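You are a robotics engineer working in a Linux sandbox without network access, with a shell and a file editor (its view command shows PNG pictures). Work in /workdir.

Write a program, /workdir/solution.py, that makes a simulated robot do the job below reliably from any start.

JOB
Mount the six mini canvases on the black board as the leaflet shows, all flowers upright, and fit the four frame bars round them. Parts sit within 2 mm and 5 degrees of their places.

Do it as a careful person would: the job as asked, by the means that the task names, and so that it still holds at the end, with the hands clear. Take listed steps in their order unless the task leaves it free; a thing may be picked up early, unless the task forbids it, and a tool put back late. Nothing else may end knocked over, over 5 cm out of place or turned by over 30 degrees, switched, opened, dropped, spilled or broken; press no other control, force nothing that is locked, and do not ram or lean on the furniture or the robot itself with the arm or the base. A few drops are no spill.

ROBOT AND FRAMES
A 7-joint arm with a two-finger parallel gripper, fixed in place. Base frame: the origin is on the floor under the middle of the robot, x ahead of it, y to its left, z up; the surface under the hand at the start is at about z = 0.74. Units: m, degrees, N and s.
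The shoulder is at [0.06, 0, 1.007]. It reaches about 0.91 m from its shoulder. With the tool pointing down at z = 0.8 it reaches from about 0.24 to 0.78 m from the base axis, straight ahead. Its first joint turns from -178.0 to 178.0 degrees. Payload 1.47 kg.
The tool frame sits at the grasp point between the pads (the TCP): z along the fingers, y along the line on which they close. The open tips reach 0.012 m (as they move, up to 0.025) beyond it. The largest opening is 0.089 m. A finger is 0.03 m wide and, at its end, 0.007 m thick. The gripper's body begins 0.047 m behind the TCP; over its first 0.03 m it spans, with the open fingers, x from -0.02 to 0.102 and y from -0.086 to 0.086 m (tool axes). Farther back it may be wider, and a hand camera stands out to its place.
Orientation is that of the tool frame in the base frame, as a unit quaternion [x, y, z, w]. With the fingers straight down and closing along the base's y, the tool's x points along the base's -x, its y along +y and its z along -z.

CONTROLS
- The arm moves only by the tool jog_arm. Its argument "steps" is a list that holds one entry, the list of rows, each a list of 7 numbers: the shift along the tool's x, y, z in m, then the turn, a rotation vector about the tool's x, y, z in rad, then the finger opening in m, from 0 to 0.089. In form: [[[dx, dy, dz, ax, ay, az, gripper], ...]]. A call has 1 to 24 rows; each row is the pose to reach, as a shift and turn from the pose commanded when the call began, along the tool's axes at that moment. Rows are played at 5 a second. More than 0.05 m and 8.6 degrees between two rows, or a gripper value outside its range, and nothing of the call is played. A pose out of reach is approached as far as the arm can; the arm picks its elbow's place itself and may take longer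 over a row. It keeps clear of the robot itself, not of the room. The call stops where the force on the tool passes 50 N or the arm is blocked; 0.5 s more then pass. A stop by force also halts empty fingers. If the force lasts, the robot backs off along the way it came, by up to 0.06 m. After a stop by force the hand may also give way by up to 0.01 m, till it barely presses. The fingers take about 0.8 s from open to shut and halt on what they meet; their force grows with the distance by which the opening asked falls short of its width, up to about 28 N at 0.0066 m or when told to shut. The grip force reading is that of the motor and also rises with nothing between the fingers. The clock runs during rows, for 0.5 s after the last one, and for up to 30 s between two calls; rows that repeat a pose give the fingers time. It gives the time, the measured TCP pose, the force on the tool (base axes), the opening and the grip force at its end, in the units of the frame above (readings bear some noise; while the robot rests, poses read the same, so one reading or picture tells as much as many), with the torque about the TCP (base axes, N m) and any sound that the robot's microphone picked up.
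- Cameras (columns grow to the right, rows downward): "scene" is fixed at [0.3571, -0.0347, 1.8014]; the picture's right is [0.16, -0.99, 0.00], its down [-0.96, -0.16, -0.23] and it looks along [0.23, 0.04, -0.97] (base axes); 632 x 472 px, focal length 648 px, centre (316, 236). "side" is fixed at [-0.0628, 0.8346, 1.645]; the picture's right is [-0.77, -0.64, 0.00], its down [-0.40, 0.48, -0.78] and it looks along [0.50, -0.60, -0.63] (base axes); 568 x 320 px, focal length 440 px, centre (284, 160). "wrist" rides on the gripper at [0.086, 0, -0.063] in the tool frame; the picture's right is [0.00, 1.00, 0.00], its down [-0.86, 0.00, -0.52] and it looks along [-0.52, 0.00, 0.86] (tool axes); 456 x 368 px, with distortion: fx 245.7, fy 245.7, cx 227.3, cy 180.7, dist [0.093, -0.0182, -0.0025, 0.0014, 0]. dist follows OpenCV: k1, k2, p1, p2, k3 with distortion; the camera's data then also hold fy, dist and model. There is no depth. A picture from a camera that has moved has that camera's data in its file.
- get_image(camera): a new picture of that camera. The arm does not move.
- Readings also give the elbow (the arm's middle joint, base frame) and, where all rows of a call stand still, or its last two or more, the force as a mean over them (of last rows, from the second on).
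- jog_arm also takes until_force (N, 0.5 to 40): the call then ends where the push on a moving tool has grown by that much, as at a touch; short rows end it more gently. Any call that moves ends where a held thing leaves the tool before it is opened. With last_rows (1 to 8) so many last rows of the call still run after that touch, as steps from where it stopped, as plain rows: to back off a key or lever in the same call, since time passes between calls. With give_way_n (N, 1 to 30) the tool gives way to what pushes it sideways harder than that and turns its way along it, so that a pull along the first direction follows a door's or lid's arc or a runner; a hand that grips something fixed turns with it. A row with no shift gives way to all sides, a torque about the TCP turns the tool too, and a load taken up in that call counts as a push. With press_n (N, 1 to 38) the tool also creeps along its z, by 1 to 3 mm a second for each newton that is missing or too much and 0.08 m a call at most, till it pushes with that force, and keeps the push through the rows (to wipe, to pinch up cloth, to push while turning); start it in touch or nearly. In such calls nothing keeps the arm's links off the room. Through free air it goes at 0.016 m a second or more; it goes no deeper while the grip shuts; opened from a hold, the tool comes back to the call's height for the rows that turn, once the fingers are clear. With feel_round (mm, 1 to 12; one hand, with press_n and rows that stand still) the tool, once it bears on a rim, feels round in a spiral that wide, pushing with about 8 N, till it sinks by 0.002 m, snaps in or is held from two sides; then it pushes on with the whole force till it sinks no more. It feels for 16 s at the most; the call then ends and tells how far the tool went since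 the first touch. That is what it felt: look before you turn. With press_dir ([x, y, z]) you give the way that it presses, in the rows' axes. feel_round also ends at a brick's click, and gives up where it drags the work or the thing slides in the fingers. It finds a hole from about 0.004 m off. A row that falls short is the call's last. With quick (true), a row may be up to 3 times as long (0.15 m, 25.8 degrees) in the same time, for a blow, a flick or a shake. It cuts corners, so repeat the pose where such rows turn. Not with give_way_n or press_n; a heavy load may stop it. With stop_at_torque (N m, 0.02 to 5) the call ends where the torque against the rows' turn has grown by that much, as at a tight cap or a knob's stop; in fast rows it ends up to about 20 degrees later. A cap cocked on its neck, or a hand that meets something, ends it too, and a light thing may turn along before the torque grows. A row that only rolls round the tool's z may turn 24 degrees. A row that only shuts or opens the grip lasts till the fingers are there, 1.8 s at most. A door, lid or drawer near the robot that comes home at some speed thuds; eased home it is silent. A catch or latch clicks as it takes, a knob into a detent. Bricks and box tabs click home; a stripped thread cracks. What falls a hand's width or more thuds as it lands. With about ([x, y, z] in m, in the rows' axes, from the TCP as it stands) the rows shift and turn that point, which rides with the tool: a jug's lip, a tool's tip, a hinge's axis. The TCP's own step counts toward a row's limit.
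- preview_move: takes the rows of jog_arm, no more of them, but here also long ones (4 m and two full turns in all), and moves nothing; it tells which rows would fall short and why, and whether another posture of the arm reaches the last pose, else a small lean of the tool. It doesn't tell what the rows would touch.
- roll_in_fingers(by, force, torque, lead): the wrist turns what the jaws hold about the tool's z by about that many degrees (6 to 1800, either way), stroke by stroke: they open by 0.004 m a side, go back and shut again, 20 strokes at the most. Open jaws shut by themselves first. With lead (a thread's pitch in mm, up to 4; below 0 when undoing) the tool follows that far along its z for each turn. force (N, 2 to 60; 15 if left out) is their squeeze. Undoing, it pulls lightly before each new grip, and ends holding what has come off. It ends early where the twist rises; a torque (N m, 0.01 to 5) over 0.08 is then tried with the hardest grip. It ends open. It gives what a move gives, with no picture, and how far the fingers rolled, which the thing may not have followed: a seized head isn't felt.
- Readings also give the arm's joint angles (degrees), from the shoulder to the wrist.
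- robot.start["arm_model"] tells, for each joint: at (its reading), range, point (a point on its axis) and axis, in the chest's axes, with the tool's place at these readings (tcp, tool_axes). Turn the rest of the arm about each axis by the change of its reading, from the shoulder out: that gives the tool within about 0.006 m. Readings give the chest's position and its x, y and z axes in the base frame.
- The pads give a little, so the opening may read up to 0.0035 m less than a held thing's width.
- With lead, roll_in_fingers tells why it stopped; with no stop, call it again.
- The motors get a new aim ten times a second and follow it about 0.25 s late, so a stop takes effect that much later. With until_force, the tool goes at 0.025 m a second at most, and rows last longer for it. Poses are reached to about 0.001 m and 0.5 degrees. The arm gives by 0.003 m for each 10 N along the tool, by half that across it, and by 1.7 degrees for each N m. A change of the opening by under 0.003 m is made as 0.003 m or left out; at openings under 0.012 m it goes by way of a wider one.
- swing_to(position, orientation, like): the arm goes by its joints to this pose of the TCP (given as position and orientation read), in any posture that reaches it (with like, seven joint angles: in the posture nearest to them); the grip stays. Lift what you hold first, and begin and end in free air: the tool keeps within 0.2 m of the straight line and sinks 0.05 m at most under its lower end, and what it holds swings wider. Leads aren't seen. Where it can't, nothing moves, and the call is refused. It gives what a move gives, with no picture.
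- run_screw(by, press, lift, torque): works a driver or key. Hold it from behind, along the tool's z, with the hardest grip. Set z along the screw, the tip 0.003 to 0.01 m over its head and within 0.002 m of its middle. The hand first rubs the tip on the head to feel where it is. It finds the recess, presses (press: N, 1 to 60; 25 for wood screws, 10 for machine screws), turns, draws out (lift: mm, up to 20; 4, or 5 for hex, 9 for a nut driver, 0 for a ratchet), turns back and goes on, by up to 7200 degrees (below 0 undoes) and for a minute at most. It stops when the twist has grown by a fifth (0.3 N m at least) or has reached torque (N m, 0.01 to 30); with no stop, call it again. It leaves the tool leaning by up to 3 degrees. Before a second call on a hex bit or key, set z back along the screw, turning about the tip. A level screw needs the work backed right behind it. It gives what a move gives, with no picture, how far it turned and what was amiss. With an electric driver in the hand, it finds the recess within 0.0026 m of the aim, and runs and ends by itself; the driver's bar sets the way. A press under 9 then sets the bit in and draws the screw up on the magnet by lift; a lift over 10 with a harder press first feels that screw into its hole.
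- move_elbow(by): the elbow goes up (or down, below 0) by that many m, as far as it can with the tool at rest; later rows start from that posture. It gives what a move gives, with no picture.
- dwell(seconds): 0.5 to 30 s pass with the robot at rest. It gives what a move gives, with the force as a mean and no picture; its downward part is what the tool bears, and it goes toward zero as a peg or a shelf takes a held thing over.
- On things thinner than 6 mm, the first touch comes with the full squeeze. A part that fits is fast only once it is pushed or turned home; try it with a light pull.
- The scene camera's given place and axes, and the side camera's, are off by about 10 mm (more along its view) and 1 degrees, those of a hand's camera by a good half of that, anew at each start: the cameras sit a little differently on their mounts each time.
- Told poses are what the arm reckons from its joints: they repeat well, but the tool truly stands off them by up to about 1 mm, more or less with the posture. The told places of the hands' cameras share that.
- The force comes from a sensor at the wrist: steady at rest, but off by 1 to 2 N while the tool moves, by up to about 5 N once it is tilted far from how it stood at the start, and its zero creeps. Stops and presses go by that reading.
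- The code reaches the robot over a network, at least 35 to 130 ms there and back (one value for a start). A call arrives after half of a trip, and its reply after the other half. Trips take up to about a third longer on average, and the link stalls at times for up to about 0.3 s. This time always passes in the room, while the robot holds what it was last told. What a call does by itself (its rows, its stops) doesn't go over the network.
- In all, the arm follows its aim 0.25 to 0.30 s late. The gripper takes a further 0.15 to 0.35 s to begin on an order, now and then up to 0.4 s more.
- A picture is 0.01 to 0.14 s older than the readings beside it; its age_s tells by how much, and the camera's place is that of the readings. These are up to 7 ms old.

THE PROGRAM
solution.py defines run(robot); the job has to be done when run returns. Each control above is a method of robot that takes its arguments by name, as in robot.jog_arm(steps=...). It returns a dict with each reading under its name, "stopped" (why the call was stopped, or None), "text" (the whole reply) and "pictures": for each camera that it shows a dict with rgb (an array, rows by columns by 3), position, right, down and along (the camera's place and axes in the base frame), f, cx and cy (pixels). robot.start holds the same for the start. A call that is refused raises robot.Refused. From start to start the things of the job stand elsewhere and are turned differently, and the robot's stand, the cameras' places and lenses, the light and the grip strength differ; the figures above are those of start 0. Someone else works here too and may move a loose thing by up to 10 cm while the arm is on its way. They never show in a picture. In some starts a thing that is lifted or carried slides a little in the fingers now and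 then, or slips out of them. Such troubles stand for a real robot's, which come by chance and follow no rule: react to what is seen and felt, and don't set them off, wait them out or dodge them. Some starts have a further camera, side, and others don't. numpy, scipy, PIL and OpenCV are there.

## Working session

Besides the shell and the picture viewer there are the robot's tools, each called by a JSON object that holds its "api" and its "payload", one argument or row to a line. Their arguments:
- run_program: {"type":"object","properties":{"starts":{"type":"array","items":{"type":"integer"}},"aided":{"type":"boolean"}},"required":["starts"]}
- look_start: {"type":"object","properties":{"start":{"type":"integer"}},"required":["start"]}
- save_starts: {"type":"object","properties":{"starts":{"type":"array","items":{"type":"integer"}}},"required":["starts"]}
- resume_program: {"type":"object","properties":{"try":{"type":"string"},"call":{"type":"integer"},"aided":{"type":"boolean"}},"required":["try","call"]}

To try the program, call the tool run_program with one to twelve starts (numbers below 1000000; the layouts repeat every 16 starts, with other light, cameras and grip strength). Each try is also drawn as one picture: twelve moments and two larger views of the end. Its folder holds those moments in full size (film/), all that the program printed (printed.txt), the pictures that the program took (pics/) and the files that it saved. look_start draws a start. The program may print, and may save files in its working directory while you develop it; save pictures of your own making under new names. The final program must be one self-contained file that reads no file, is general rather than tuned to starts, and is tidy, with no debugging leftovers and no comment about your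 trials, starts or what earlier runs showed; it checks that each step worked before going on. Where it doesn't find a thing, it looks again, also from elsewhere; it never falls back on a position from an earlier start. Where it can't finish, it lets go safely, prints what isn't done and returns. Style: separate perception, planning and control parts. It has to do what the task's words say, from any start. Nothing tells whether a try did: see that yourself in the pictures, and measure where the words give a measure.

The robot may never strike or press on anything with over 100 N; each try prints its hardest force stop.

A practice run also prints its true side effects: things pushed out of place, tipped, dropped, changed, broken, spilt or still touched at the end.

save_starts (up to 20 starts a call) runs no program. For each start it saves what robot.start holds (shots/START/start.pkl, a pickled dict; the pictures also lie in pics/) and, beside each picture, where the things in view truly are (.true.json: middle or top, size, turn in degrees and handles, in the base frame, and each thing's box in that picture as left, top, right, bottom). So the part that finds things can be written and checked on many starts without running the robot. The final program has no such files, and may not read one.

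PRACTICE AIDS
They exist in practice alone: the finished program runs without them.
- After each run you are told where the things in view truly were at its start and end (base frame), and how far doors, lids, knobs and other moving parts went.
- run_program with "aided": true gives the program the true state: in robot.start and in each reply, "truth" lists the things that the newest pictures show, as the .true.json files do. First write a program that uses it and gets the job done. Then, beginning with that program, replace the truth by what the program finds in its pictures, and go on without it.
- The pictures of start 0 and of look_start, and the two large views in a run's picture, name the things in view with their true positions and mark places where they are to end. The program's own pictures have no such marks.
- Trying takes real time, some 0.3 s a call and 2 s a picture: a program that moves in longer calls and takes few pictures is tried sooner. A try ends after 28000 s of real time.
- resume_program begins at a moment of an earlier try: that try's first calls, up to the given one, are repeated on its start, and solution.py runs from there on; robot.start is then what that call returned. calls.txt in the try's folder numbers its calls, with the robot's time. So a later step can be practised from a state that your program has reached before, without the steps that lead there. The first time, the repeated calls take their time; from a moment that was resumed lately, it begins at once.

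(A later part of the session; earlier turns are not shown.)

{"api": "run_program", "payload": {
  "starts": [6,4,2],
  "aided": true
}}

```text
start 6: the program ran to its end; ended at 1634 s after 922 calls; force stops 0; side effects: none; picture: runs/017_start6/film.png
truly, at the start (base frame, m): backing board middle [0.678, -0.053, 0.753], turned -91.0 degrees; blue mini canvas middle [0.689, 0.21, 0.753], turned -171.0 degrees; teal mini canvas middle [0.555, 0.136, 0.753], turned 130.0 degrees; green mini canvas middle [0.712, 0.315, 0.753], turned -95.0 degrees; yellow mini canvas middle [0.583, 0.231, 0.753], turned 82.0 degrees; orange mini canvas middle [0.612, 0.32, 0.753], turned 85.0 degrees; pink mini canvas middle [0.762, 0.119, 0.751], turned 70.0 degrees; long frame bar middle [0.643, -0.254, 0.761], turned -173.0 degrees; short frame bar middle [0.675, -0.287, 0.761], turned -173.0 degrees; long frame bar middle [0.655, -0.353, 0.761], turned 7.0 degrees; short frame bar middle [0.661, -0.403, 0.761], turned 7.0 degrees; frame bar board middle [0.652, -0.328, 0.743], turned -83.0 degrees; red painting t-shirt middle [0.606, -0.578, 0.775], its own corners (two of the hem, then the upper outer ends) [[0.547, -0.603, 0.741], [0.597, -0.556, 0.741], [0.712, -0.589, 0.741], [0.631, -0.618, 0.741]], the middle of its top edge [0.622, -0.6, 0.817], 17% lying open
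truly, at the end (base frame, m): backing board middle [0.677, -0.053, 0.753], turned -91.0 degrees; blue mini canvas middle [0.722, 0.012, 0.765], turned -91.0 degrees; teal mini canvas middle [0.72, -0.054, 0.765], turned -91.0 degrees; green mini canvas middle [0.719, -0.12, 0.765], turned -91.0 degrees; yellow mini canvas middle [0.633, -0.118, 0.765], turned -91.0 degrees; orange mini canvas middle [0.635, -0.051, 0.767], turned -91.0 degrees; pink mini canvas middle [0.635, 0.014, 0.765], turned -91.0 degrees; long frame bar middle [0.589, 0.323, 0.761], turned -42.0 degrees; short frame bar middle [0.583, 0.157, 0.754], turned 176.0 degrees; long frame bar middle [0.655, -0.353, 0.761], turned 7.0 degrees; short frame bar middle [0.661, -0.403, 0.761], turned 7.0 degrees; mini canvas board middle [0.659, 0.239, 0.743], turned -93.0 degrees; yellow towel middle [0.635, 0.486, 0.762], its own corners [[0.579, 0.531, 0.741], [0.541, 0.446, 0.768], [0.567, 0.419, 0.741], [0.774, 0.424, 0.743]], 28% lying open; float frame leaflet middle [0.932, -0.012, 0.873], turned -90.0 degrees
0 long 0 (644 -254) | 1 long 90 (588 306) | 2 long 0 (583 252) | 3 long 90 (578 198) | 4 long 0 (586 321) | 5 long 90 (569 245) | T d no way there; nothing moved) | 7 long 0 (588 324) | 8 long 90 (573 250) | 9 short 0 (675 -287) | 10 short 90 (551 -289) | 11 short 0 (590 186) | 12 short 90 (549 -264) | 13 short 0 (573 249) | 14 short 92 (580 180) | 15 short 1 (549 -269) |

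start 4: the program ran to its end; ended at 1317 s after 859 calls; force stops 0; side effects: none; picture: runs/017_start4/film.png
truly, at the start (base frame, m): backing board middle [0.526, 0.022, 0.753], turned -1.0 degrees; blue mini canvas middle [0.655, 0.29, 0.753], turned -90.0 degrees; teal mini canvas middle [0.543, 0.197, 0.753], turned 114.0 degrees; green mini canvas middle [0.616, 0.384, 0.753], turned 112.0 degrees; yellow mini canvas middle [0.555, 0.29, 0.753], turned -90.0 degrees; orange mini canvas middle [0.463, 0.361, 0.747], turned -150.0 degrees; pink mini canvas middle [0.704, 0.2, 0.753], turned -9.0 degrees; long frame bar middle [0.605, -0.172, 0.761], turned 176.0 degrees; short frame bar middle [0.563, -0.224, 0.761], turned -1.0 degrees; long frame bar middle [0.599, -0.272, 0.761], turned -4.0 degrees; short frame bar middle [0.596, -0.322, 0.761], turned -4.0 degrees; mini canvas board middle [0.605, 0.29, 0.743], turned -90.0 degrees
truly, at the end (base frame, m): backing board middle [0.525, 0.021, 0.753], turned -1.0 degrees; blue mini canvas middle [0.46, 0.065, 0.765], turned -1.0 degrees; teal mini canvas middle [0.526, 0.064, 0.765], turned -1.0 degrees; green mini canvas middle [0.592, 0.063, 0.765], turned -1.0 degrees; yellow mini canvas middle [0.59, -0.024, 0.765], turned -1.0 degrees; orange mini canvas middle [0.524, -0.023, 0.765], turned -1.0 degrees; pink mini canvas middle [0.458, -0.021, 0.765], turned -1.0 degrees; long frame bar middle [0.533, 0.232, 0.761], turned 1.0 degrees; short frame bar middle [0.563, -0.226, 0.761], turned -3.0 degrees; long frame bar middle [0.605, -0.201, 0.754], turned -5.0 degrees; short frame bar middle [0.596, -0.322, 0.761], turned -4.0 degrees; mini canvas board middle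 [0.605, 0.29, 0.743], turned -90.0 degrees; yellow towel middle [0.585, 0.536, 0.762], its own corners [[0.529, 0.581, 0.741], [0.491, 0.496, 0.768], [0.517, 0.469, 0.741], [0.724, 0.474, 0.743]], 28% lying open
0 long 0 (606 -172) | T  the held thing left the tool) | 1 long 1 (600 -272) | T  the held thing left the tool) | 2 long 90 (615 -117) | 3 long 91 (606 -201) | T bar cannot be taken as it lies | 4 long 89 (606 -201) | T bar cannot be taken as it lies | 5 long 89 (605 -201) | T bar cannot be taken as it lies | 6 long 89 (605 -201) | T bar cannot be taken as it lies | 7 long 90 (606 -201) | T bar cannot be taken as it lies | 8 long 89 (606 -201) | T bar cannot be taken as it lies | 9 long 89 (605 -201) | T bar cannot be taken as it lies | 10 long 89 (605 -201) | T bar cannot be taken as it lies | 11 long 89 (606 -201) | T bar cannot be taken as it lies | 12 long 89 (605 -201) | T bar cannot be taken as it lies | 13 long 89 (606 -201) | T bar cannot be taken as it lies | 14 long 89 (606 -201) | T bar cannot be taken as it lies | 15 long 89 (606 -201) | T bar cannot be taken as it lies |

start 2: the program ran to its end; ended at 1609 s after 1034 calls; force stops 0; side effects: none; picture: runs/017_start2/film.png
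truly, at the start (base frame, m): backing board middle [0.619, -0.007, 0.753], turned -91.0 degrees; blue mini canvas middle [0.657, 0.28, 0.753], turned -88.0 degrees; teal mini canvas middle [0.559, 0.197, 0.753], turned 94.0 degrees; green mini canvas middle [0.654, 0.36, 0.753], turned -90.0 degrees; yellow mini canvas middle [0.557, 0.277, 0.753], turned -88.0 degrees; orange mini canvas middle [0.481, 0.353, 0.751], turned -60.0 degrees; pink mini canvas middle [0.659, 0.2, 0.753], turned 94.0 degrees; long frame bar middle [0.597, -0.186, 0.761], turned -179.0 degrees; short frame bar middle [0.597, -0.236, 0.761], turned -179.0 degrees; long frame bar middle [0.598, -0.286, 0.761], turned 1.0 degrees; short frame bar middle [0.599, -0.336, 0.761], turned 1.0 degrees; mini canvas board middle [0.607, 0.279, 0.743], turned -88.0 degrees; yellow towel middle [0.585, 0.536, 0.762], its own corners [[0.529, 0.581, 0.741], [0.491, 0.496, 0.768], [0.517, 0.469, 0.741], [0.724, 0.474, 0.743]], 28% lying open
truly, at the end (base frame, m): backing board middle [0.617, -0.006, 0.753], turned -92.0 degrees; blue mini canvas middle [0.662, 0.058, 0.765], turned -92.0 degrees; teal mini canvas middle [0.66, -0.007, 0.765], turned -92.0 degrees; green mini canvas middle [0.658, -0.074, 0.765], turned -92.0 degrees; yellow mini canvas middle [0.572, -0.071, 0.765], turned -92.0 degrees; orange mini canvas middle [0.574, -0.004, 0.765], turned -92.0 degrees; pink mini canvas middle [0.576, 0.061, 0.765], turned -92.0 degrees; long frame bar middle [0.531, 0.361, 0.761], turned 131.0 degrees; short frame bar middle [0.501, -0.223, 0.761], turned 0.0 degrees; long frame bar middle [0.598, -0.286, 0.761], turned 1.0 degrees; short frame bar middle [0.599, -0.336, 0.761], turned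 1.0 degrees; frame bar board middle [0.598, -0.261, 0.743], turned -89.0 degrees; red painting t-shirt middle [0.556, -0.528, 0.775], its own corners (two of the hem, then the upper outer ends) [[0.497, -0.553, 0.741], [0.547, -0.506, 0.741], [0.662, -0.539, 0.741], [0.581, -0.568, 0.741]], the middle of its top edge [0.572, -0.55, 0.817], 17% lying open
Trying again: something is in the way of the fingers at the pink canvas.
Trying again: the arm fell short (stopped in row 13: the held thing left the tool).
0 long 0 (596 -187) | 1 long 91 (530 359) | 2 long 0 (525 296) | 3 long 91 (527 209) | 4 long 0 (528 354) | 5 long 91 (534 253) | 6 long 0 (531 356) | 7 long 91 (518 264) | 8 short 0 (596 -237) | T  the held thing left the tool) | 9 short 89 (584 -227) | 10 short 90 (351 -1) | T d (arm near the robot's body)) | 11 short 90 (351 -1) | 12 short 0 (501 -223) | 13 short 0 (350 -0) | 14 short 90 (501 -190) | 15 short 90 (342 72) |
```

```bash
cd /workdir; grep -n -e "confirm orange" -e "at release" -e "swing" -e TROUBLE runs/017_start6/log.txt | cut -c1-220 | head -50; echo; grep -n -B6 -A3 TROUBLE runs/017_start2/log.txt | cut -c1-200 | tail -70
```

```text
1:swing from [-49.  -9.  -2. 124.  -0.  65. 129.]
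3:swing from [-28. -33.  30. 152.  39.  22. -28.]
4:swing from [-26. -32.  28. 152.  35.  22. -25.]
32:   at release [-0.28  0.78  1.64] F [ 1.1 -0.9  4.2]
39:swing from [-130.   42.  132.  148.  -60.   35.   43.]
49:   at release [0.19 0.51 1.27] F [ 1.1 -0.4  4.3]
54:swing from [-140.   37.  139.  150.  -51.   28.   37.]
65:   at release [-0.15  0.75  1.11] F [0.1 0.  3.7]
81:   at release [-0.05  1.34  1.29] F [3.2 0.6 4. ]
97:   at release [-0.28  1.02  1.73] F [1.5 0.2 4.2]
99:   confirm orange True [-0.1  0.5  2.3] [-0.1 -0.6  0.1] [ 0.9 -0.1  1.2 -0.4  0.6]
112:   at release [0.42 1.62 0.43] F [0.5 0.1 3.3]
123:   confirm orange False [-0.9  0.4  3.6] [-0.1 -6.1 -0.1] [-0.6 -0.   0.8 -0.6 -3.9]
124:   confirm orange True [-0.7  0.2  1.8] [-0.6 -2.6 -0.4] [-0.8 -0.2 -1.  -0.9 -7.4]
142:swing from [ -49.  -14.   38.  123. -154.  -33.  153.]
148:swing from [ -37.  -12.   29.  122. -160.  -31.  160.]
158:swing from [-124.   48.  128.  148.  -66.   40.   47.]
164:swing from [-126.   45.  129.  148.  -64.   37.   45.]
173:swing from [-148.   34.  146.  151.  -42.   24.   31.]
174:  TROUBLE examine the robot refused a call (it found no way there; nothing moved)
177:swing from [-148.   34.  147.  151.  -43.   24.   31.]
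183:swing from [-126.   46.  129.  148.  -65.   38.   45.]
193:swing from [-124.   48.  128.  148.  -67.   40.   47.]
221:swing from [-148.   34.  146.  152.  -43.   24.   31.]
227:swing from [-138.   38.  138.  150.  -53.   29.   38.]

64-   confirm green True [0.3 0.3 1.5] [ 0.2 -0.4  0.1] [ 0.  -0.9  1.3 -0.2  0.5]
65-inspect call 137 pic 35 pink
66-examine call 137 pic 35 pink
67-  -> pink(659.1 199.2 753.5 y93.1 t0.5) s0.97 [ 0.1 -0.8  0.5 -0.9  0.5]
68-pick call 141 pic 37 pink
69-   stop 146 stopped in row 9: the force on the tool changed by as much as was asked; the commanded pos [659.2 198.7 772.4] [-0.1 -0.5  1.6]
70:  TROUBLE pick something is in the way of the fingers at the pink canvas
71-free_hand call 147 pic 38
72-inspect call 149 pic 38 pink
73-examine call 149 pic 38 pink
--
109-  -> yellow(556.5 276.2 753.3 y-88.4 t0.7) s1.00 [-0.5 -0.8  0.3 -0.4  0.7]
110-pick call 227 pic 55 yellow
111-  -> yellow(556.6 276.2 753.1 y-88.3 t0.7) s1.00 [-0.4 -0.8  0.1 -0.3  0.7] open 65.5 w 49.9 pitch 1 cost 0.0 j [ -7.  41.  43. 102. -35.  52.  50.]
112-insert call 235 pic 56
113-align call 235 pic 56 0.04
114-   stop 236 stopped in row 13: the held thing left the tool; the commanded pose is now the measured on [574.7 -64.8 829.7] [-0.1 -1.   0.4]
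115:  TROUBLE align the arm fell short (stopped in row 13: the held thing left the tool)
116:  TROUBLE insert the arm fell short (stopped in row 13: the held thing left the tool)
117-free_hand call 236 pic 56
118-inspect call 238 pic 56 yellow
119-examine call 238 pic 56 yellow
--
213-swing from [ -4. -29.   4. 154.   5.  18.  -4.]
214-  -> short(596.5 -236.9 761.0 y-179.3 t0.1) s1.00 [-0.5 -0.9  0.  -0.3  0.1]
215-topple call 663 pic 155 short
216-pick call 677 pic 162 short
217-  -> short(596.5 -236.8 761.0 y-179.4 t0.0) s1.00 [-0.5 -0.8  0.  -0.4  0. ] open 31.6 w 16.1 pitch 1 cost 0.0 j [-58.  28.  34. 113. -21.  46. -13.]
218-   stop 692 stopped in row 5: the held thing left the tool; the commanded pose is now the measured one [ 511.1 -222.4  850.3] [ 0.2 -0.4  0. ]
219:  TROUBLE topple the arm fell short (stopped in row 5: the held thing left the tool)
220-free_hand call 692 pic 163
221-inspect call 694 pic 163 short
222-examine call 694 pic 163 short
--
235-topple call 757 pic 185 short
236-look_for_holes call 771 pic 192 short
237-   holes [0.38, None] [-0.7 -0.1  0.3 -0.2  0.1]
238-   holes [0.38, None] [-0.7 -0.1  0.3 -0.2  0.1]
239-pick call 773 pic 193 short
240-   stop 784 stopped in row 1: the arm was blocked (arm near the robot's body); the commanded pose is n [345.8  64.  770.3] [ 0.3 -0.9  0. ]
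241:  TROUBLE pick the arm fell short (stopped in row 1: the arm was blocked (arm near the robot's body))
242:  TROUBLE topple the arm fell short (stopped in row 1: the arm was blocked (arm near the robot's body))
243-free_hand call 784 pic 194
244-examine call 786 pic 194 short
245-topple call 791 pic 196 short
```

```bash
cd /workdir; cat src/35_scene.py; sed -n 1,347p src/10_kit.py
```

```text
def is_shown(part, pictures):
    """Whether nearly all of a part lies within the pictures."""
    return np.any([picture.sees(part.wire) for picture in pictures], 0).mean() > 0.9


def is_home(part, place):
    """Whether a measured part is as near to its place as pictures can tell; one that is hung up stands higher."""
    offset = invert(place) @ part.pose
    rise = (carry(offset, part.shape.wire * 0.75) - part.shape.wire * 0.75)[:, 2].max()
    return rise < 0.0038 and np.linalg.norm(offset[:2, 3]) < 0.003 and apart(place, part.pose)[1] < 5


class Scene:
    """What the pictures have shown so far."""

    def __init__(self):
        self.table = TABLE_GUESS
        self.board = None
        self.leaflet = None
        self.parts = []

    def loose(self, kind=None):
        return [part for part in self.parts if part.seat is None and kind in (None, part.kind)]

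    def fitted(self, kind=None):
        return [part for part in self.parts if part.seat is not None and kind in (None, part.kind)]

    def bars(self):
        return [part for part in self.parts if is_bar(part.kind)]

    def free_seats(self, kind):
        return [seat for seat in SEATS[kind] if all(part.seat is not seat for part in self.fitted(kind))]

    def things(self, without=None):
        """The faces of the board and the parts, and points along their edges."""
        shapes = [part.shape.placed(part.pose) for part in self.parts if part is not without]
        shapes += [] if self.board is None else [BARE_BOARD.placed(self.board)]
        return (np.concatenate([NO_SOLIDS] + [shape.planes for shape in shapes]),
                np.vstack([np.zeros((0, 3))] + [shape.wire for shape in shapes]))

    def loose_solids(self):
        return np.concatenate([NO_SOLIDS] + [part.planes for part in self.loose()])

    def board_shape(self):
        """The board with what is fitted to it, less the parts' lower edges, which lie in shadow."""
        shapes = [part.shape.placed(invert(self.board) @ part.pose, 0.6) for part in self.fitted()]
        for shape in shapes:
            shape.weights[shape.points[:, :, 2].max(1) < 0.006] = 0.0
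        return Shape.join([BARE_BOARD] + shapes)

    def move_board(self, place):
        for part in self.fitted():
            part.pose = place @ invert(self.board) @ part.pose
        self.board = place

    def track_board(self, pictures):
        """Follows the board over a few millimetres; says whether it is still there."""
        start = shift(z=self.table + SLAB[2] - self.board[2, 3]) @ level(self.board)
        found = track(self.board_shape(), start, pictures, ON_TABLE, self.loose_solids(),
                      steps_of(range(-10, 11, 2), range(-10, 11, 2), yaw=range(-4, 5)))
        if found.support > 0.65:
            self.move_board(found.pose)
        return found.support > 0.65

    def locate_board(self, pictures):
        """Looks for the board anywhere in the pictures; says whether it was found."""
        if not self.track_board(pictures):
            found = find_board(pictures, self.board_shape(), self.table, ON_TABLE, self.loose_solids(),
                               heading(self.board))
            if found.pose is None:
                return False
            self.move_board(found.pose)
        return True

    def update(self, pictures, focus=None):
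        """Brings the loose parts up to date: drops those that are gone and looks for those that are missing."""
        for part in self.loose():
            if is_shown(part, pictures) or part is focus:
                part.pose, _, part.support = fit(part.shape, part.pose, pictures, RESTING, self.things(part)[0])
                if part.support < 0.7 or part is focus:
                    self.parts.remove(part)
        for colour in COLOURS:
            if not any(part.kind == colour for part in self.parts):
                hints = [focus.pose] if focus and focus.kind == colour else []
                canvas = find_canvas(colour, pictures, self.table, self.things()[0], hints)
                self.parts += [canvas] if canvas else []
        solids = self.things()[0]
        fits = identify_bar(focus.pose, pictures, solids) if focus and is_bar(focus.kind) else []
        self.add_bars([entry for entry in fits if entry[1].support >= SURE], pictures)
        if len(self.bars()) < 4:
            self.add_bars(fits + find_bars(pictures, self.table, solids, [bar.pose for bar in self.bars()]), pictures)
        for part in self.loose():
            if is_shown(part, pictures):
                part.pose = right_way_round(part, pictures, self.things(part)[0])

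    def add_bars(self, fits, pictures):
        for kind, found in sorted(fits, key=lambda entry: -entry[1].score):
            bar = Part(kind, found.pose, found.support)
            if (len(self.bars()) < 4 and not any(map(bar.overlaps, self.parts))
                    and is_plausible_bar(kind, found, pictures, self.table, self.things()[0])):
                self.parts.append(bar)

    def place_leaflet(self, foot):
        """Takes note of the leaflet, unless it wasn't seen or would stand where other things lie."""
        if foot is not None:
            if distance_outside(self.things()[1], leaflet_prism(foot).planes[None]).min(initial=1.0) > -0.008:
                self.leaflet = foot

    def is_on_board(self, part):
        return np.all(np.abs(carry(invert(self.board), part.pose[:3, 3])[:2]) < np.array(SLAB[:2]) / 2 + 0.01)

    def confirm(self, part, pictures):
        """Measures a part that lies near a seat, and notes whether it sits right down in that seat."""
        part.seat = None
        for seat in self.free_seats(part.kind):
            place = self.board @ seat
            if apart(place, part.pose)[0] < 0.015:
                solids = self.things(without=part)[0]
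                found = fit(part.shape, place, pictures, ON_DOWELS if is_bar(part.kind) else ON_BLOCK, solids)
                seen = Part(part.kind, found.pose)
                seen.pose = right_way_round(seen, pictures, solids)
                if found.support > 0.55 and is_home(seen, place):
                    offset = invert(place) @ seen.pose
                    part.seat = seat
                    part.pose = place if is_bar(part.kind) else place @ shift(z=-offset[2, 3]) @ level(offset)
        return part.seat is not None


"""Mounts six mini canvases on a backing board and fits the four frame bars round them.

Sections: geometry, the kit and the hand, perception, planning, control, the job.
Poses are 4 x 4 matrices; lengths are in metres and angles in degrees unless named otherwise.
"""
import collections
import contextlib
import functools
import itertools

import cv2
import numpy as np
from scipy.ndimage import gaussian_filter1d
from scipy.spatial.transform import Rotation


# ======================================================================================
# Geometry
# ======================================================================================

def pose(rotation=np.eye(3), place=(0.0, 0.0, 0.0)):
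    matrix = np.eye(4)
    matrix[:3, :3], matrix[:3, 3] = rotation, place
    return matrix


def shift(x=0.0, y=0.0, z=0.0):
    return pose(place=(x, y, z))


def turn(axis, degrees):
    return pose(Rotation.from_euler(axis, degrees, degrees=True).as_matrix())


def twist(step):
    """The pose for a shift and a rotation vector in radians."""
    return pose(Rotation.from_rotvec(step[3:6]).as_matrix(), step[:3])


def untwist(matrix):
    return np.r_[matrix[:3, 3], Rotation.from_matrix(matrix[:3, :3]).as_rotvec()]


def invert(matrix):
    return pose(matrix[:3, :3].T, -matrix[:3, :3].T @ matrix[:3, 3])


def carry(matrix, points):
    return np.asarray(points) @ matrix[:3, :3].T + matrix[:3, 3]


def carry_planes(matrix, planes):
    normals = planes[..., :3] @ matrix[:3, :3].T
    return np.concatenate([normals, (planes[..., 3] + normals @ matrix[:3, 3])[..., None]], -1)


def down(yaw, pitch=0.0):
    """The tool with its fingers down and its x axis heading along yaw; pitch leans the fingers that way."""
    return turn('z', yaw) @ turn('x', 180) @ turn('y', pitch)


def level(matrix):
    return shift(*matrix[:3, 3]) @ turn('z', heading(matrix))


def wrap(degrees):
    return (degrees + 180.0) % 360.0 - 180.0


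def bearing(vector):
    return np.degrees(np.arctan2(vector[1], vector[0]))


def heading(matrix):
    return bearing(matrix[:3, 0])


def lean(matrix):
    """The angle between a pose's z axis and straight up."""
    return np.degrees(np.arccos(np.clip(matrix[2, 2], -1.0, 1.0)))


def apart(first, second):
    """The distance and the angle between two poses."""
    step = untwist(invert(first) @ second)
    return np.linalg.norm(step[:3]), np.degrees(np.linalg.norm(step[3:]))


def is_near(first, second, distance, angle):
    return np.all(np.array(apart(first, second)) < (distance, angle))


def between(start, end, pace, turn_pace):
    """Evenly spaced poses on the straight way from start to end, the end included."""
    distance, angle = apart(start, end)
    count = int(max(distance / pace, angle / turn_pace)) + 1
    step = untwist(invert(start) @ end)
    return [start @ twist(step * (k + 1) / count) for k in range(count)]


def ramp(value, low, high):
    return np.clip((value - low) / (high - low), 0.0, 1.0)


def spread(x, y, z, roll, pitch, yaw):
    """Standard deviations of a pose, given in millimetres and degrees."""
    return np.r_[np.array([x, y, z]) / 1000.0, np.radians([roll, pitch, yaw])]


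def lattice(xs, ys, zs):
    return np.array(list(itertools.product(xs, ys, zs)), float)


def rectangle(length, width, x=0.0, y=0.0):
    return np.array([[-1, -1], [1, -1], [1, 1], [-1, 1]]) * [length / 2, width / 2] + [x, y]


def octagon(width, x, y):
    angles = np.arange(8) * np.pi / 4
    return np.c_[np.cos(angles), np.sin(angles)] * width / 2 / np.cos(np.pi / 8) + [x, y]


class Prism:
    """A convex solid: an anticlockwise outline drawn out along z, then put in its place."""

    MOST_FACES = 10

    def __init__(self, outline, bottom, top, place=np.eye(4)):
        outline = np.asarray(outline, float)
        n = len(outline)
        sides = np.roll(outline, -1, 0) - outline
        normals = np.c_[sides[:, 1], -sides[:, 0], np.zeros(n)] / np.linalg.norm(sides, axis=1)[:, None]
        planes = np.vstack([np.c_[normals, (normals[:, :2] * outline).sum(1)], [0, 0, 1, top], [0, 0, -1, -bottom]])
        self.planes = carry_planes(place, planes[np.minimum(np.arange(self.MOST_FACES), n + 1)])
        self.corners = carry(place, np.vstack([np.c_[outline, np.full(n, z)] for z in (top, bottom)]))
        self.edges = [edge for i, j in zip(range(n), np.roll(range(n), -1))
                      for edge in ((i, j, i, n), (j + n, i + n, i, n + 1), (j, j + n, i, j))]

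    def outline_points(self, pitch):
        runs = []
        for a, b, _, _ in self.edges:
            count = int(np.linalg.norm(self.corners[b] - self.corners[a]) / pitch) + 2
            runs.append(np.linspace(self.corners[a], self.corners[b], count))
        return np.vstack(runs)


def distance_outside(points, planes):
    """For each point, a lower bound of its distance from the nearest solid; below 0 inside one."""
    if not len(planes):
        return np.ones(len(points))
    heights = points @ planes[..., :3].reshape(-1, 3).T - planes[..., 3].ravel()
    return heights.reshape(len(points), *planes.shape[:2]).max(2).min(1)


def shadowed(points, planes, margin):
    """Which points a solid, grown by the margin, hides from an eye at the origin."""
    slope = np.einsum('nk,sfk->nsf', points, planes[..., :3])
    slope[slope == 0] = 1e-12
    crossing = (planes[..., 3] + margin) / slope
    enter = np.where(slope < 0, crossing, -np.inf).max(2)
    leave = np.where(slope > 0, crossing, np.inf).min(2)
    return ((enter < leave) & (enter < 1) & (leave > 0)).any(1)


class Shape:
    """Solids, with their edges cut into short pieces that can be looked for in a picture."""

    PIECE = 0.008
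    SAMPLES = 5
    LISTS = ('points', 'faces', 'spans', 'weights', 'paints', 'planes', 'wire')

    def __init__(self, **lists):
        self.__dict__.update(lists)

    @classmethod
    def of(cls, prism, paint, rim=1.0, crease=1.0, trim=0.0015):
        """Rim and crease weigh an edge when it is part of the outline, and when it lies inside it."""
        points, faces, spans = [], [], []
        for a, b, *pair in prism.edges:
            start, end = prism.corners[a], prism.corners[b]
            length = np.linalg.norm(end - start)
            direction = (end - start) / length
            cut = min(trim, 0.3 * length)
            count = max(1, round((length - 2 * cut) / cls.PIECE))
            steps = np.linspace(cut, length - cut, count * cls.SAMPLES).reshape(count, cls.SAMPLES, 1)
            points.append(start + steps * direction)
            faces += [prism.planes[pair]] * count
            on_face = [np.abs(prism.corners @ face[:3] - face[3]) < 1e-6 for face in prism.planes[pair]]
            across = np.linalg.norm(np.cross(prism.corners - start, direction), axis=1)
            spans += [[across[chosen].max() for chosen in on_face]] * count
        return cls(points=np.vstack(points), faces=np.array(faces), spans=np.array(spans),
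                   weights=np.tile([rim, crease], (len(faces), 1)), paints=np.tile(paint, (len(faces), 1)),
                   planes=prism.planes[None], wire=prism.outline_points(0.008))

    @classmethod
    def join(cls, shapes):
        return cls(**{name: np.concatenate([getattr(shape, name) for shape in shapes]) for name in cls.LISTS})

    def placed(self, matrix, weight=1.0):
        return Shape(points=carry(matrix, self.points), faces=carry_planes(matrix, self.faces), spans=self.spans,
                     weights=self.weights * weight, paints=self.paints,
                     planes=carry_planes(matrix, self.planes), wire=carry(matrix, self.wire))


# ======================================================================================
# The kit and the hand
# ======================================================================================

# A paint is a hue, its tolerance, and the saturations at which a colour fails and passes as it.
# They hold once a picture is balanced so that the table top has TABLE_COLOUR.
TABLE_COLOUR = np.array([0.70, 0.62, 0.48])
PAINTS = {
    'blue': (227, 22, 0.22, 0.40), 'teal': (182, 18, 0.12, 0.30), 'green': (119, 35, 0.15, 0.35),
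    'pink': (332, 22, 0.12, 0.30), 'orange': (22, 9, 0.45, 0.68), 'yellow': (45, 7, 0.38, 0.60),
    'bar': (29, 8, 0.34, 0.45), 'dowel': (36, 15, 0.15, 0.28), 'slab': (0, 1e4, 0.26, 0.16),
    'mat': (202, 35, 0.05, 0.11), 'table': (38, 10, 0.12, 0.20),
}

TABLE_GUESS = 0.74
MAT = 0.006
SLAB = (0.237, 0.211, 0.014)
BLOCK = (0.028, 0.048, 0.0128)
DOWEL = (0.0057, 0.0083)
CANVAS = (0.0495, 0.0695, 0.0134)
CANVAS_SEAT = 0.0038
BAR_WIDTH, BAR_HEIGHT = 0.0156, 0.030
BAR_LENGTH = {'long': 0.236, 'short': 0.210}
HOLE_OFFSET = {'long': 0.080, 'short': 0.060}

# The leaflet's order, and the places on the board (origin: the middle of its top; y: up the picture).
# A canvas has its origin in its middle and y towards the blossom; a bar has y towards its outer face.
CANVAS_ROWS = (('blue', 'teal', 'green'), ('pink', 'orange', 'yellow'))
COLOURS = CANVAS_ROWS[0] + CANVAS_ROWS[1]
KINDS = COLOURS + ('long', 'short')
CELLS = {colour: (0.066 * (column - 1), 0.043 * (1 - 2 * row))
         for row, colours in enumerate(CANVAS_ROWS) for column, colour in enumerate(colours)}
SEATS = {colour: [shift(x, y, CANVAS_SEAT + CANVAS[2] / 2)] for colour, (x, y) in CELLS.items()}
SEATS['long'] = [turn('z', side) @ shift(0, 0.098, BAR_HEIGHT / 2) for side in (0, 180)]
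SEATS['short'] = [turn('z', side) @ shift(0, 0.111, BAR_HEIGHT / 2) for side in (90, -90)]
DOWELS = [carry(seat, (end * HOLE_OFFSET[kind], 0, 0))[:2]
          for kind in BAR_LENGTH for seat in SEATS[kind] for end in (-1, 1)]


def bar_prism(length):
    outer, inner, side = length / 2, length / 2 - BAR_WIDTH, BAR_WIDTH / 2
    return Prism([(-inner, -side), (inner, -side), (outer, side), (-outer, side)], -BAR_HEIGHT / 2, BAR_HEIGHT / 2)


SHAPES = {colour: Shape.of(Prism(rectangle(*CANVAS[:2]), -CANVAS[2] / 2, CANVAS[2] / 2), PAINTS[colour], crease=0.6)
          for colour in COLOURS}
SHAPES.update({kind: Shape.of(bar_prism(length), PAINTS['bar']) for kind, length in BAR_LENGTH.items()})
SLAB_SHAPE = Shape.of(Prism(rectangle(*SLAB[:2]), -SLAB[2], 0), PAINTS['slab'], crease=0.0)
BLOCK_SHAPES = [Shape.of(Prism(rectangle(*BLOCK[:2], x, y), 0, BLOCK[2]), PAINTS['dowel'], crease=0.0, trim=0.003)
                for x, y in CELLS.values()]
DOWEL_SHAPES = [Shape.of(Prism(octagon(DOWEL[0], x, y), 0, DOWEL[1]), PAINTS['dowel'], rim=2.0, crease=0.0)
                for x, y in DOWELS]
BARE_BOARD = Shape.join([SLAB_SHAPE] + BLOCK_SHAPES + DOWEL_SHAPES)

LEAFLET = (0.50, 0.193, 0.265)
LEAFLET_LEAN = 26.0
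ACROSS_X = pose(np.array([[0, 0, 1], [1, 0, 0], [0, 1, 0]]))
WIDE_OPEN = 0.089
PAD_WIDTH = 0.030


def leaflet_prism(foot):
    """The leaflet, from the middle of its front foot edge (x along that edge, y towards its back)."""
    width, depth, height = LEAFLET
    side = [(0, 0), (depth, 0), (depth, height), (height * np.tan(np.radians(LEAFLET_LEAN)), height)]
    return Prism(side, -width / 2, width / 2, foot @ ACROSS_X)


def tip_reach(opening):
    """How far the finger tips stand beyond the TCP."""
    return np.interp(opening, [0.0, 0.03, 0.04, 0.05, 0.06, 0.075, 0.089],
                     [0.025, 0.025, 0.024, 0.0228, 0.021, 0.017, 0.012])


def finger_prisms(opening):
    """Tip, finger and linkage of either side, in the tool frame."""
    inner, tip = opening / 2, tip_reach(opening)
    knee = 0.064 + 0.25 * opening
    sides = [([(inner, tip - 0.008), (inner + 0.007, tip - 0.008), (inner + 0.007, tip), (inner, tip)], 0.015),
             ([(inner, tip - 0.045), (inner + 0.013, tip - 0.045), (inner + 0.011, tip - 0.008),
               (inner, tip - 0.008)], 0.015),
             ([(0.01, -0.08), (knee, -0.08), (knee, -0.045), (inner + 0.013, tip - 0.040),
               (inner, tip - 0.040)], 0.017)]
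    return [Prism(side, -half, half, turn('z', angle) @ ACROSS_X) for side, half in sides for angle in (0, 180)]


HAND_BODY = [Prism(rectangle(0.076, 0.104), -0.20, -0.047), Prism(rectangle(0.05, 0.07, -0.035), -0.125, -0.075),
             Prism(rectangle(0.08, 0.036, 0.068), -0.11, -0.045), Prism(octagon(0.14, 0, 0), -0.32, -0.16)]


@functools.lru_cache
def hand_solids(millimetres):
    """Points on the hand and its faces in the tool frame, at an opening."""
    fingers = finger_prisms(millimetres / 1000)
    points = [prism.outline_points(0.006) for prism in fingers] + [prism.outline_points(0.02) for prism in HAND_BODY]
    return np.vstack(points), np.array([prism.planes for prism in fingers + HAND_BODY])


def is_bar(kind):
    return kind in BAR_LENGTH


def part_name(kind):
    return f'{kind} frame bar' if is_bar(kind) else f'{kind} canvas'


class Part:
    """A canvas or a bar: where it was last seen and, once it is fitted, its seat on the board."""

    def __init__(self, kind, place, support=1.0):
        self.kind, self.pose, self.support = kind, place, support
        self.shape = SHAPES[kind]
        self.seat = None

    @property
    def planes(self):
        return carry_planes(self.pose, self.shape.planes)

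    @property
    def wire(self):
        return carry(self.pose, self.shape.wire)

    @property
    def is_upright(self):
        return lean(self.pose) < 45

    def rest(self):
        """The quarter turn that brings the part's uppermost face to z, and its size in those axes."""
        turns = [turn('x', angle) for angle in (0, 90, 180, -90)] + [turn('y', angle) for angle in (90, -90)]
        best = min(turns, key=lambda option: lean(self.pose @ option))
        return best, np.abs(np.ptp(self.shape.wire, axis=0) @ best[:3, :3])

    def raised(self, height):
        """A shift away from the face on which the part rests."""
        return shift(*(self.pose @ self.rest()[0])[:3, 2] * height)

    def distance(self, other):
        return min(distance_outside(self.wire, other.planes).min(), distance_outside(other.wire, self.planes).min())

    def overlaps(self, other):
        return distance_outside(carry(self.pose, self.shape.wire * [0.9, 0.5, 0.5]), other.planes).min() < -0.001
```

```bash
cd /workdir; sed -n 84,128p runs/017_start6/log.txt | cut -c1-200; sed -n 1,279p src/20_perception.py
```

```text
inspect call 173 pic 41 orange
examine call 173 pic 41 orange
  -> orange(612.7 319.6 753.0 y84.9 t0.7) s0.91 [ 0.7 -0.4  0.  -0.1  0.7]
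pick call 177 pic 43 orange
  -> orange(612.3 319.6 752.9 y84.8 t0.8) s0.91 [ 0.3 -0.4 -0.1 -0.2  0.8] open 65.5 w 50.0 pitch 0 cost 0.0 j [  -8.   63.   61.   80.  -56.   69. -117.]
insert call 192 pic 44
align call 192 pic 44 0.04
   held sup 0.84 [0.42 0.98 0.85] [ 1.16 -0.01 -0.33] [ 0.4 -0.6  1.1 -0.1  0.1]
   board sup 0.83 [ 0.07 -0.79 -0.45] [0.03 0.06 0.07]
align call 195 pic 45 0.014
   held sup 0.84 [-0.02 -0.08 -0.16] [ 0.07  0.   -0.03] [ 1.  -0.1  0.9 -0.7 -0.4]
   board sup 0.73 [-0.09  0.32  0.02] [-0.06  0.02  0.12]
   stop 203 stopped in row 8: the force on the tool changed by as much as was asked; the commanded pos [634.4 -52.1 785.1] [ 2.4 -0.4  0.1]
   at release [-0.28  1.02  1.73] F [1.5 0.2 4.2]
   board sup 0.77 [-0.17  0.77  0.03] [ 0.02 -0.05 -0.11]
   confirm orange True [-0.1  0.5  2.3] [-0.1 -0.6  0.1] [ 0.9 -0.1  1.2 -0.4  0.6]
inspect call 208 pic 47 yellow
examine call 208 pic 47 yellow
  -> yellow(582.9 231.0 752.6 y81.6 t0.5) s0.88 [-0.1 -0.  -0.4 -0.4  0.5]
pick call 212 pic 49 yellow
  -> yellow(582.8 231.0 752.7 y81.6 t0.5) s0.88 [-0.2 -0.  -0.3 -0.4  0.5] open 65.5 w 50.0 pitch 1 cost 0.0 j [ -27.   56.   65.  100.  -58.   64. -114.]
insert call 224 pic 50
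align call 224 pic 50 0.04
   held sup 1.00 [-0.26  0.45  0.43] [ 0.61 -0.03 -0.45] [ 0.1 -0.3 -0.1  0.1 -0.1]
   board sup 0.77 [-0.33 -0.56  0.55] [-0.06 -0.02 -0.17]
align call 227 pic 51 0.014
   held sup 1.00 [-0.1   0.26  0.16] [ 0.04 -0.01 -0.28] [ 1.2  0.4  0.2 -0.1  0.2]
   board sup 0.80 [ 0.04 -0.23  0.06] [-0.05  0.02 -0.12]
   at release [0.42 1.62 0.43] F [0.5 0.1 3.3]
   board sup 0.76 [ 0.44  1.04 -0.31] [ 0.15 -0.04  0.25]
   confirm yellow True [0.  0.5 2.1] [-0.1 -0.2  0.1] [ 0.4 -0.3  1.3 -0.5  0.2]
check_board call 240 pic 53
find_board_again call 240 pic 53
   board sup 0.88 [-0.31 -0.36 -0.42] [-0.05  0.    0.02]
   board sup 0.88 [-0.11 -0.31  0.46] [ 0.05 -0.    0.01]
   confirm blue True [-0.1  0.1  0.8] [ 0.2  1.5 -0. ] [-0.2 -0.   0.2 -0.5  1.5]
   confirm teal True [-0.2 -0.1  1.7] [0.3 0.7 0. ] [-0.2  0.1  1.2 -0.5  0.8]
   confirm green True [-0.1  0.4  0.9] [ 0.2 -1.4  0.2] [-0.4  0.   0.4 -0.3  1.5]
   confirm pink True [ 0.2 -0.3  1.7] [-0.3  0.9 -0.1] [ 0.4 -0.1  0.9 -0.6  0.9]
   confirm orange False [-0.9  0.4  3.6] [-0.1 -6.1 -0.1] [-0.6 -0.   0.8 -0.6 -3.9]
   confirm orange True [-0.7  0.2  1.8] [-0.6 -2.6 -0.4] [-0.8 -0.2 -1.  -0.9 -7.4]
   confirm yellow True [-0.1 -0.1  1.2] [-0.4 -1.1 -0.1] [-0.8  0.2  0.4 -0.7  1.1]
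inspect call 252 pic 59 long
examine call 252 pic 59 long
  -> long(643.6 -253.9 760.5 y-173.5 t0.3) s0.99 [ 0.6  0.1 -0.5 -0.5  0.3]
# ======================================================================================
# Perception: pictures and edge fitting
# ======================================================================================

NO_SOLIDS = np.zeros((0, Prism.MOST_FACES, 4))
Pieces = collections.namedtuple('Pieces', 'points pixels normals weights paints is_rim')
Fit = collections.namedtuple('Fit', 'pose score support')


def to_hsv(rgb):
    return cv2.cvtColor(np.ascontiguousarray(np.maximum(rgb, 0), np.float32), cv2.COLOR_RGB2HSV)


def likeness(hsv, paint):
    """How well colours pass as a paint, from 0 to 1."""
    hue, tolerance, fails, passes = np.moveaxis(np.asarray(paint, np.float32), -1, 0)
    return np.exp(-(wrap(hsv[..., 0] - hue) / tolerance) ** 4) * ramp(hsv[..., 1], fails, passes)


def contrast_features(rgb):
    """Channels in which changes of colour count more than changes of shade."""
    red, green, blue = np.moveaxis(np.log(np.maximum(rgb, 0) + 0.07), -1, 0)
    return np.stack([red - green, 0.7 * (blue - green), 0.2 * (red + green + blue)], -1)


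def sample(image, pixels):
    grid = pixels.reshape(len(pixels), -1, 2).astype(np.float32)
    values = cv2.remap(image, grid[..., 0], grid[..., 1], cv2.INTER_LINEAR, borderMode=cv2.BORDER_REPLICATE)
    return values.reshape(pixels.shape[:-1] + image.shape[2:])


class Camera:
    """The wrist camera: its lens, its colour balance and its place on the tool."""

    def __init__(self, shot, tool):
        self.focal = np.array([shot['f'], shot.get('fy', shot['f'])])
        self.centre = np.array([shot['cx'], shot['cy']])
        self.distortion = np.array(shot.get('dist', np.zeros(5)), float)
        self.size = np.array(shot['rgb'].shape[1::-1])
        axes = Rotation.from_matrix(np.column_stack([shot['right'], shot['down'], shot['along']])).as_matrix()
        self.mount = invert(tool) @ pose(axes, shot['position'])
        self.mount_doubt = 0.010
        rgb = shot['rgb'].astype(np.float32) / 255
        hue, saturation, value = np.moveaxis(to_hsv(rgb), -1, 0)
        table = (hue > 15) & (hue < 70) & (saturation > 0.12) & (saturation < 0.5) & (value > 0.3)
        self.balance = TABLE_COLOUR / np.median(rgb[table], 0) if table.mean() > 0.05 else np.ones(3)

    def project(self, points):
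        depth = np.maximum(points[..., 2], 1e-3)
        x, y = np.clip(points[..., 0] / depth, -1.4, 1.4), np.clip(points[..., 1] / depth, -1.4, 1.4)
        k1, k2, p1, p2, k3 = self.distortion
        r2 = x * x + y * y
        radial = 1 + r2 * (k1 + r2 * (k2 + r2 * k3))
        return np.stack([x * radial + 2 * p1 * x * y + p2 * (r2 + 2 * x * x),
                         y * radial + p1 * (r2 + 2 * y * y) + 2 * p2 * x * y], -1) * self.focal + self.centre

    def covers(self, pixels, border):
        return ((pixels >= border) & (pixels <= self.size - 1 - border)).all(-1)


class Picture:
    """A wrist picture, with the tool's pose and opening at the time."""

    def __init__(self, shot, camera, tool, opening):
        self.camera, self.tool, self.opening = camera, tool, opening
        self.rgb = (shot['rgb'] * camera.balance / 255).astype(np.float32)
        self.hsv = to_hsv(cv2.GaussianBlur(self.rgb, (0, 0), 0.7))
        self.fingers = np.array([prism.planes for prism in finger_prisms(opening)])
        smooth = cv2.GaussianBlur(contrast_features(self.rgb), (0, 0), 0.9)
        dy, dx = np.gradient(smooth, axis=(0, 1))
        self.gradients = np.stack([(dx * dx).sum(2), (dx * dy).sum(2), (dy * dy).sum(2)], -1)

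    @property
    def eye(self):
        return self.tool @ self.camera.mount

    def pixels(self, points):
        return self.camera.project(carry(invert(self.eye), points))

    def sees(self, points, solids=NO_SOLIDS, border=3):
        """Which points are in the picture and behind neither a finger nor one of the solids."""
        to_eye = invert(self.eye)
        local = carry(to_eye, points)
        seen = self.camera.covers(self.camera.project(local), border) & (local[:, 2] > 0.02)
        fingers = carry_planes(invert(self.camera.mount), self.fingers)
        seen[seen] = ~shadowed(local[seen], fingers, self.camera.mount_doubt)
        if len(solids):
            seen[seen] = ~shadowed(local[seen], carry_planes(to_eye, solids), 0.001)
        return seen

    def pieces(self, shape, place, solids, border=4):
        """The pieces of a shape's edges that this picture should show."""
        to_eye = invert(self.eye) @ place
        eye = invert(to_eye)[:3, 3]
        above = shape.faces[..., :3] @ eye - shape.faces[..., 3]
        facing = (above > 0).sum(1)
        weights = np.where(facing == 2, shape.weights[:, 1], shape.weights[:, 0]) * (facing > 0)
        middles = shape.points.mean(1)
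        face_pixels = above * shape.spans * self.camera.focal[0] / ((middles - eye) ** 2).sum(1)[:, None]
        weights = weights * np.where(((face_pixels > 0.6) & (face_pixels < 2.5)).any(1), 0.3, 1.0)
        keep = np.nonzero(weights > 0)[0]
        for end in (0, -1):
            keep = keep[self.sees(carry(place, shape.points[keep, end]), solids, border)]
        if len(shape.planes) > 1:
            keep = keep[~shadowed(carry(to_eye, middles[keep]), carry_planes(to_eye, shape.planes), -0.0003)]
        pixels = self.camera.project(carry(to_eye, shape.points[keep]))
        run = pixels[:, -1] - pixels[:, 0]
        length = np.linalg.norm(run, axis=1) + 1e-9
        normals = run[:, ::-1] * [1, -1] / length[:, None]
        inward = self.camera.project(carry(to_eye, middles[keep] - 1e-4 * shape.faces[keep, :, :3].sum(1)))
        outward = ((inward - self.camera.project(carry(to_eye, middles[keep]))) * normals).sum(1) < 0
        return Pieces(middles[keep], pixels, np.where(outward[:, None], normals, -normals),
                      weights[keep] * np.minimum(length / 6, 1), shape.paints[keep], facing[keep] == 1)

    def edge_offsets(self, pieces, reach):
        """How many pixels along its normal each piece's edge lies, and how clear that edge is."""
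        step, side = 0.5, 5
        offsets = np.arange(-round(reach / step) - side, round(reach / step) + side + 1) * step
        rows = np.arange(len(pieces.points))
        lines = pieces.pixels[:, :, None] + pieces.normals[:, None, None] * offsets[:, None]
        profile = sample(self.rgb, lines).mean(1)
        slope = np.linalg.norm(gaussian_filter1d(contrast_features(profile), 1.7, 1, 1, mode='nearest'), axis=2) / step
        like = gaussian_filter1d(likeness(to_hsv(profile), pieces.paints[:, None]), 1.5, 1, mode='nearest')
        inside, outside = np.roll(like, 4, 1), np.roll(like, -4, 1)
        rim = np.where(pieces.is_rim[:, None], 1 - 0.5 * outside, 0.4 + 0.4 * outside)
        clarity = slope * (0.3 + 0.7 * inside) * rim
        peaks = (slope >= np.roll(slope, 1, 1)) & (slope >= np.roll(slope, -1, 1)) & (np.abs(offsets) <= reach)
        best = np.argmax(np.sqrt(clarity) * peaks * np.exp(-0.5 * (offsets / reach) ** 2), 1)
        found = peaks[rows, best]
        best = np.clip(best, side, len(offsets) - 1 - side)
        jump = profile[rows, best + 4] - profile[rows, best - 4]
        rise = gaussian_filter1d((profile * jump[:, None]).sum(2), 1.3, 1, 1, mode='nearest')
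        top = best + np.argmax(rise[rows[:, None], best[:, None] + np.arange(-2, 3)], 1) - 2
        before, at, after = (rise[rows, top + k] for k in (-1, 0, 1))
        fine = np.clip((before - after) / np.minimum(2 * (before - 2 * at + after), -1e-12), -0.5, 0.5)
        return offsets[top] + fine * step, clarity[rows, best] * found

    def edge_evidence(self, pieces, places):
        """For many poses at once: how much of an edge there is under the pieces."""
        to_eye = invert(self.eye) @ places
        local = np.einsum('pij,nj->pni', to_eye[:, :3, :3], pieces.points) + to_eye[:, None, :3, 3]
        xx, xy, yy = np.moveaxis(sample(self.gradients, self.camera.project(local)), -1, 0)
        nx, ny = pieces.normals.T
        across = np.maximum(xx * nx * nx + 2 * xy * nx * ny + yy * ny * ny, 0)
        edge = np.maximum(np.sqrt(across) - 1.5 * np.sqrt(np.maximum(xx + yy - across, 0)), 0)
        return (edge / (edge + 0.04) - 0.3) @ pieces.weights


def match_edges(picture, shape, place, solids, reach):
    """Pairs a shape's pieces with edges; gives the pieces, the lines they belong on, and the trust in each."""
    pieces = picture.pieces(shape, place, solids)
    if not len(pieces.points):
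        return pieces, np.zeros(0), np.zeros(0)
    offsets, clarity = picture.edge_offsets(pieces, reach)
    lines = (pieces.pixels.mean(1) * pieces.normals).sum(1) + offsets
    return pieces, lines, ramp(clarity, 0.010, 0.035)


def edge_errors(camera, to_eye, match):
    pieces, lines, _ = match
    return (camera.project(carry(to_eye, pieces.points)) * pieces.normals).sum(1) - lines


def robust_solve(errors, weights, guess, sigma, scale):
    """Minimises weighted pixel errors, discounting those beyond the scale, with a prior about zero."""
    for _ in range(3):
        now = errors(guess)
        slopes = np.array([errors(guess + 1e-6 * unit) - now for unit in np.eye(len(guess))]).T / 1e-6
        trust = weights / (1 + (now / scale) ** 2) / (1.5 * scale) ** 2
        normal = slopes.T @ (slopes * trust[:, None]) + np.diag(sigma ** -2.0)
        guess = guess - np.linalg.solve(normal, slopes.T @ (trust * now) + guess / sigma ** 2)
    return guess


def rate(shape, place, pictures, solids=NO_SOLIDS):
    """Scores a pose by the edges that bear it out against those that are missing."""
    borne, total = 0.0, 1e-9
    for picture in pictures:
        match = match_edges(picture, shape, place, solids, 2.0)
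        errors = edge_errors(picture.camera, invert(picture.eye) @ place, match)
        borne += (match[0].weights * match[2] * ramp(np.abs(errors), 1.8, 0.7)).sum()
        total += match[0].weights.sum()
    return Fit(place, 2 * borne - total, borne / total if total > 4 else 0.0)


def fit(shape, start, pictures, sigma, solids=NO_SOLIDS, reaches=(5, 3, 2, 1.5), prior=None):
    """Moves a shape from its start until its edges lie on those in the pictures."""
    prior = start if prior is None else prior
    step = untwist(invert(prior) @ start)
    views = [invert(picture.eye) @ prior for picture in pictures]
    camera = pictures[0].camera
    for reach in reaches:
        matches = [match_edges(picture, shape, prior @ twist(step), solids, reach) for picture in pictures]
        weights = np.concatenate([match[0].weights * match[2] for match in matches])

        def errors(guess):
            moved = twist(guess)
            return np.concatenate([edge_errors(camera, view @ moved, match) for view, match in zip(views, matches)])

        step = robust_solve(errors, weights, step, sigma, reach / 3)
    return rate(shape, prior @ twist(step), pictures, solids)


def sweep(shape, start, steps, pictures, solids=NO_SOLIDS, only=None):
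    """Tries many small moves of a shape; gives the poses and their evidence, the best first."""
    moves = np.tile(np.eye(4), (len(steps), 1, 1))
    moves[:, :3, :3], moves[:, :3, 3] = Rotation.from_rotvec(steps[:, 3:]).as_matrix(), steps[:, :3]
    places = start @ moves
    evidence = np.zeros(len(places))
    for picture in pictures:
        pieces = picture.pieces(shape, start, solids)
        if only is not None:
            pieces = Pieces(*(values[only(pieces.points)] for values in pieces))
        if len(pieces.points):
            evidence += picture.edge_evidence(pieces, places)
    order = np.argsort(-evidence)
    return places[order], evidence[order]


def steps_of(x=(0,), y=(0,), z=(0,), roll=(0,), pitch=(0,), yaw=(0,)):
    """Every combination of these shifts in millimetres and turns in degrees."""
    return np.array(list(itertools.product(x, y, z, roll, pitch, yaw)), float) * spread(1, 1, 1, 1, 1, 1)


def distinct(places, count, distance=0.003, angle=3.0):
    """The first few poses that differ from each other."""
    chosen = []
    for place in places[:200]:
        if not any(is_near(place, other, distance, angle) for other in chosen):
            chosen.append(place)
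            if len(chosen) == count:
                break
    return chosen


def track(shape, start, pictures, sigma, solids, steps):
    """Fits a shape from where it was, and from the best of the steps round that place if it may have moved."""
    fits = [fit(shape, start, pictures, sigma, solids)]
    if fits[0].support < 0.9:
        starts = distinct(sweep(shape, start, steps, pictures, solids)[0], 3)
        fits += [fit(shape, place, pictures, sigma, solids) for place in starts]
    return best_of(fits)


def best_of(fits):
    return max(fits, key=lambda found: found.score, default=Fit(None, -np.inf, 0.0))


def calibrate(pictures, sightings):
    """Finds the camera's true mount from pictures of the board; gives the board's pose.

    A sighting is the board's pose in one picture's camera frame.
    """
    camera = pictures[0].camera
    told = camera.mount
    board = level(pictures[-1].eye @ sightings[-1])
    sigma = np.r_[spread(8, 8, 8, 1, 1, 1), spread(30, 30, 15, 0.2, 0.2, 5),
                  np.tile(spread(0.2, 0.2, 0.2, 0.06, 0.06, 0.06), len(pictures))]

    def views(guess):
        mount, place = told @ twist(guess[:6]), board @ twist(guess[6:12])
        return [invert(picture.tool @ twist(slack) @ mount) @ place
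                for picture, slack in zip(pictures, guess[12:].reshape(-1, 6))]

    guess = np.zeros(len(sigma))
    matches = [match_edges(picture, BARE_BOARD, picture.eye @ sighting, NO_SOLIDS, 1.5)
               for picture, sighting in zip(pictures, sightings)]
    weights = np.concatenate([match[0].weights * match[2] for match in matches])

    def errors(values):
        return np.concatenate([edge_errors(camera, view, match) for view, match in zip(views(values), matches)])

    for scale in (10.0, 2.0, 0.5):
        guess = robust_solve(errors, weights, guess, sigma, scale)
    slack = np.abs(guess[12:].reshape(-1, 6)[:, :3]).max()
    misfit = np.average(np.minimum(np.abs(errors(guess)), 2), weights=weights + 1e-9)
    return told @ twist(guess[:6]), board @ twist(guess[6:12]), slack < 0.0012 and misfit < 0.6
```

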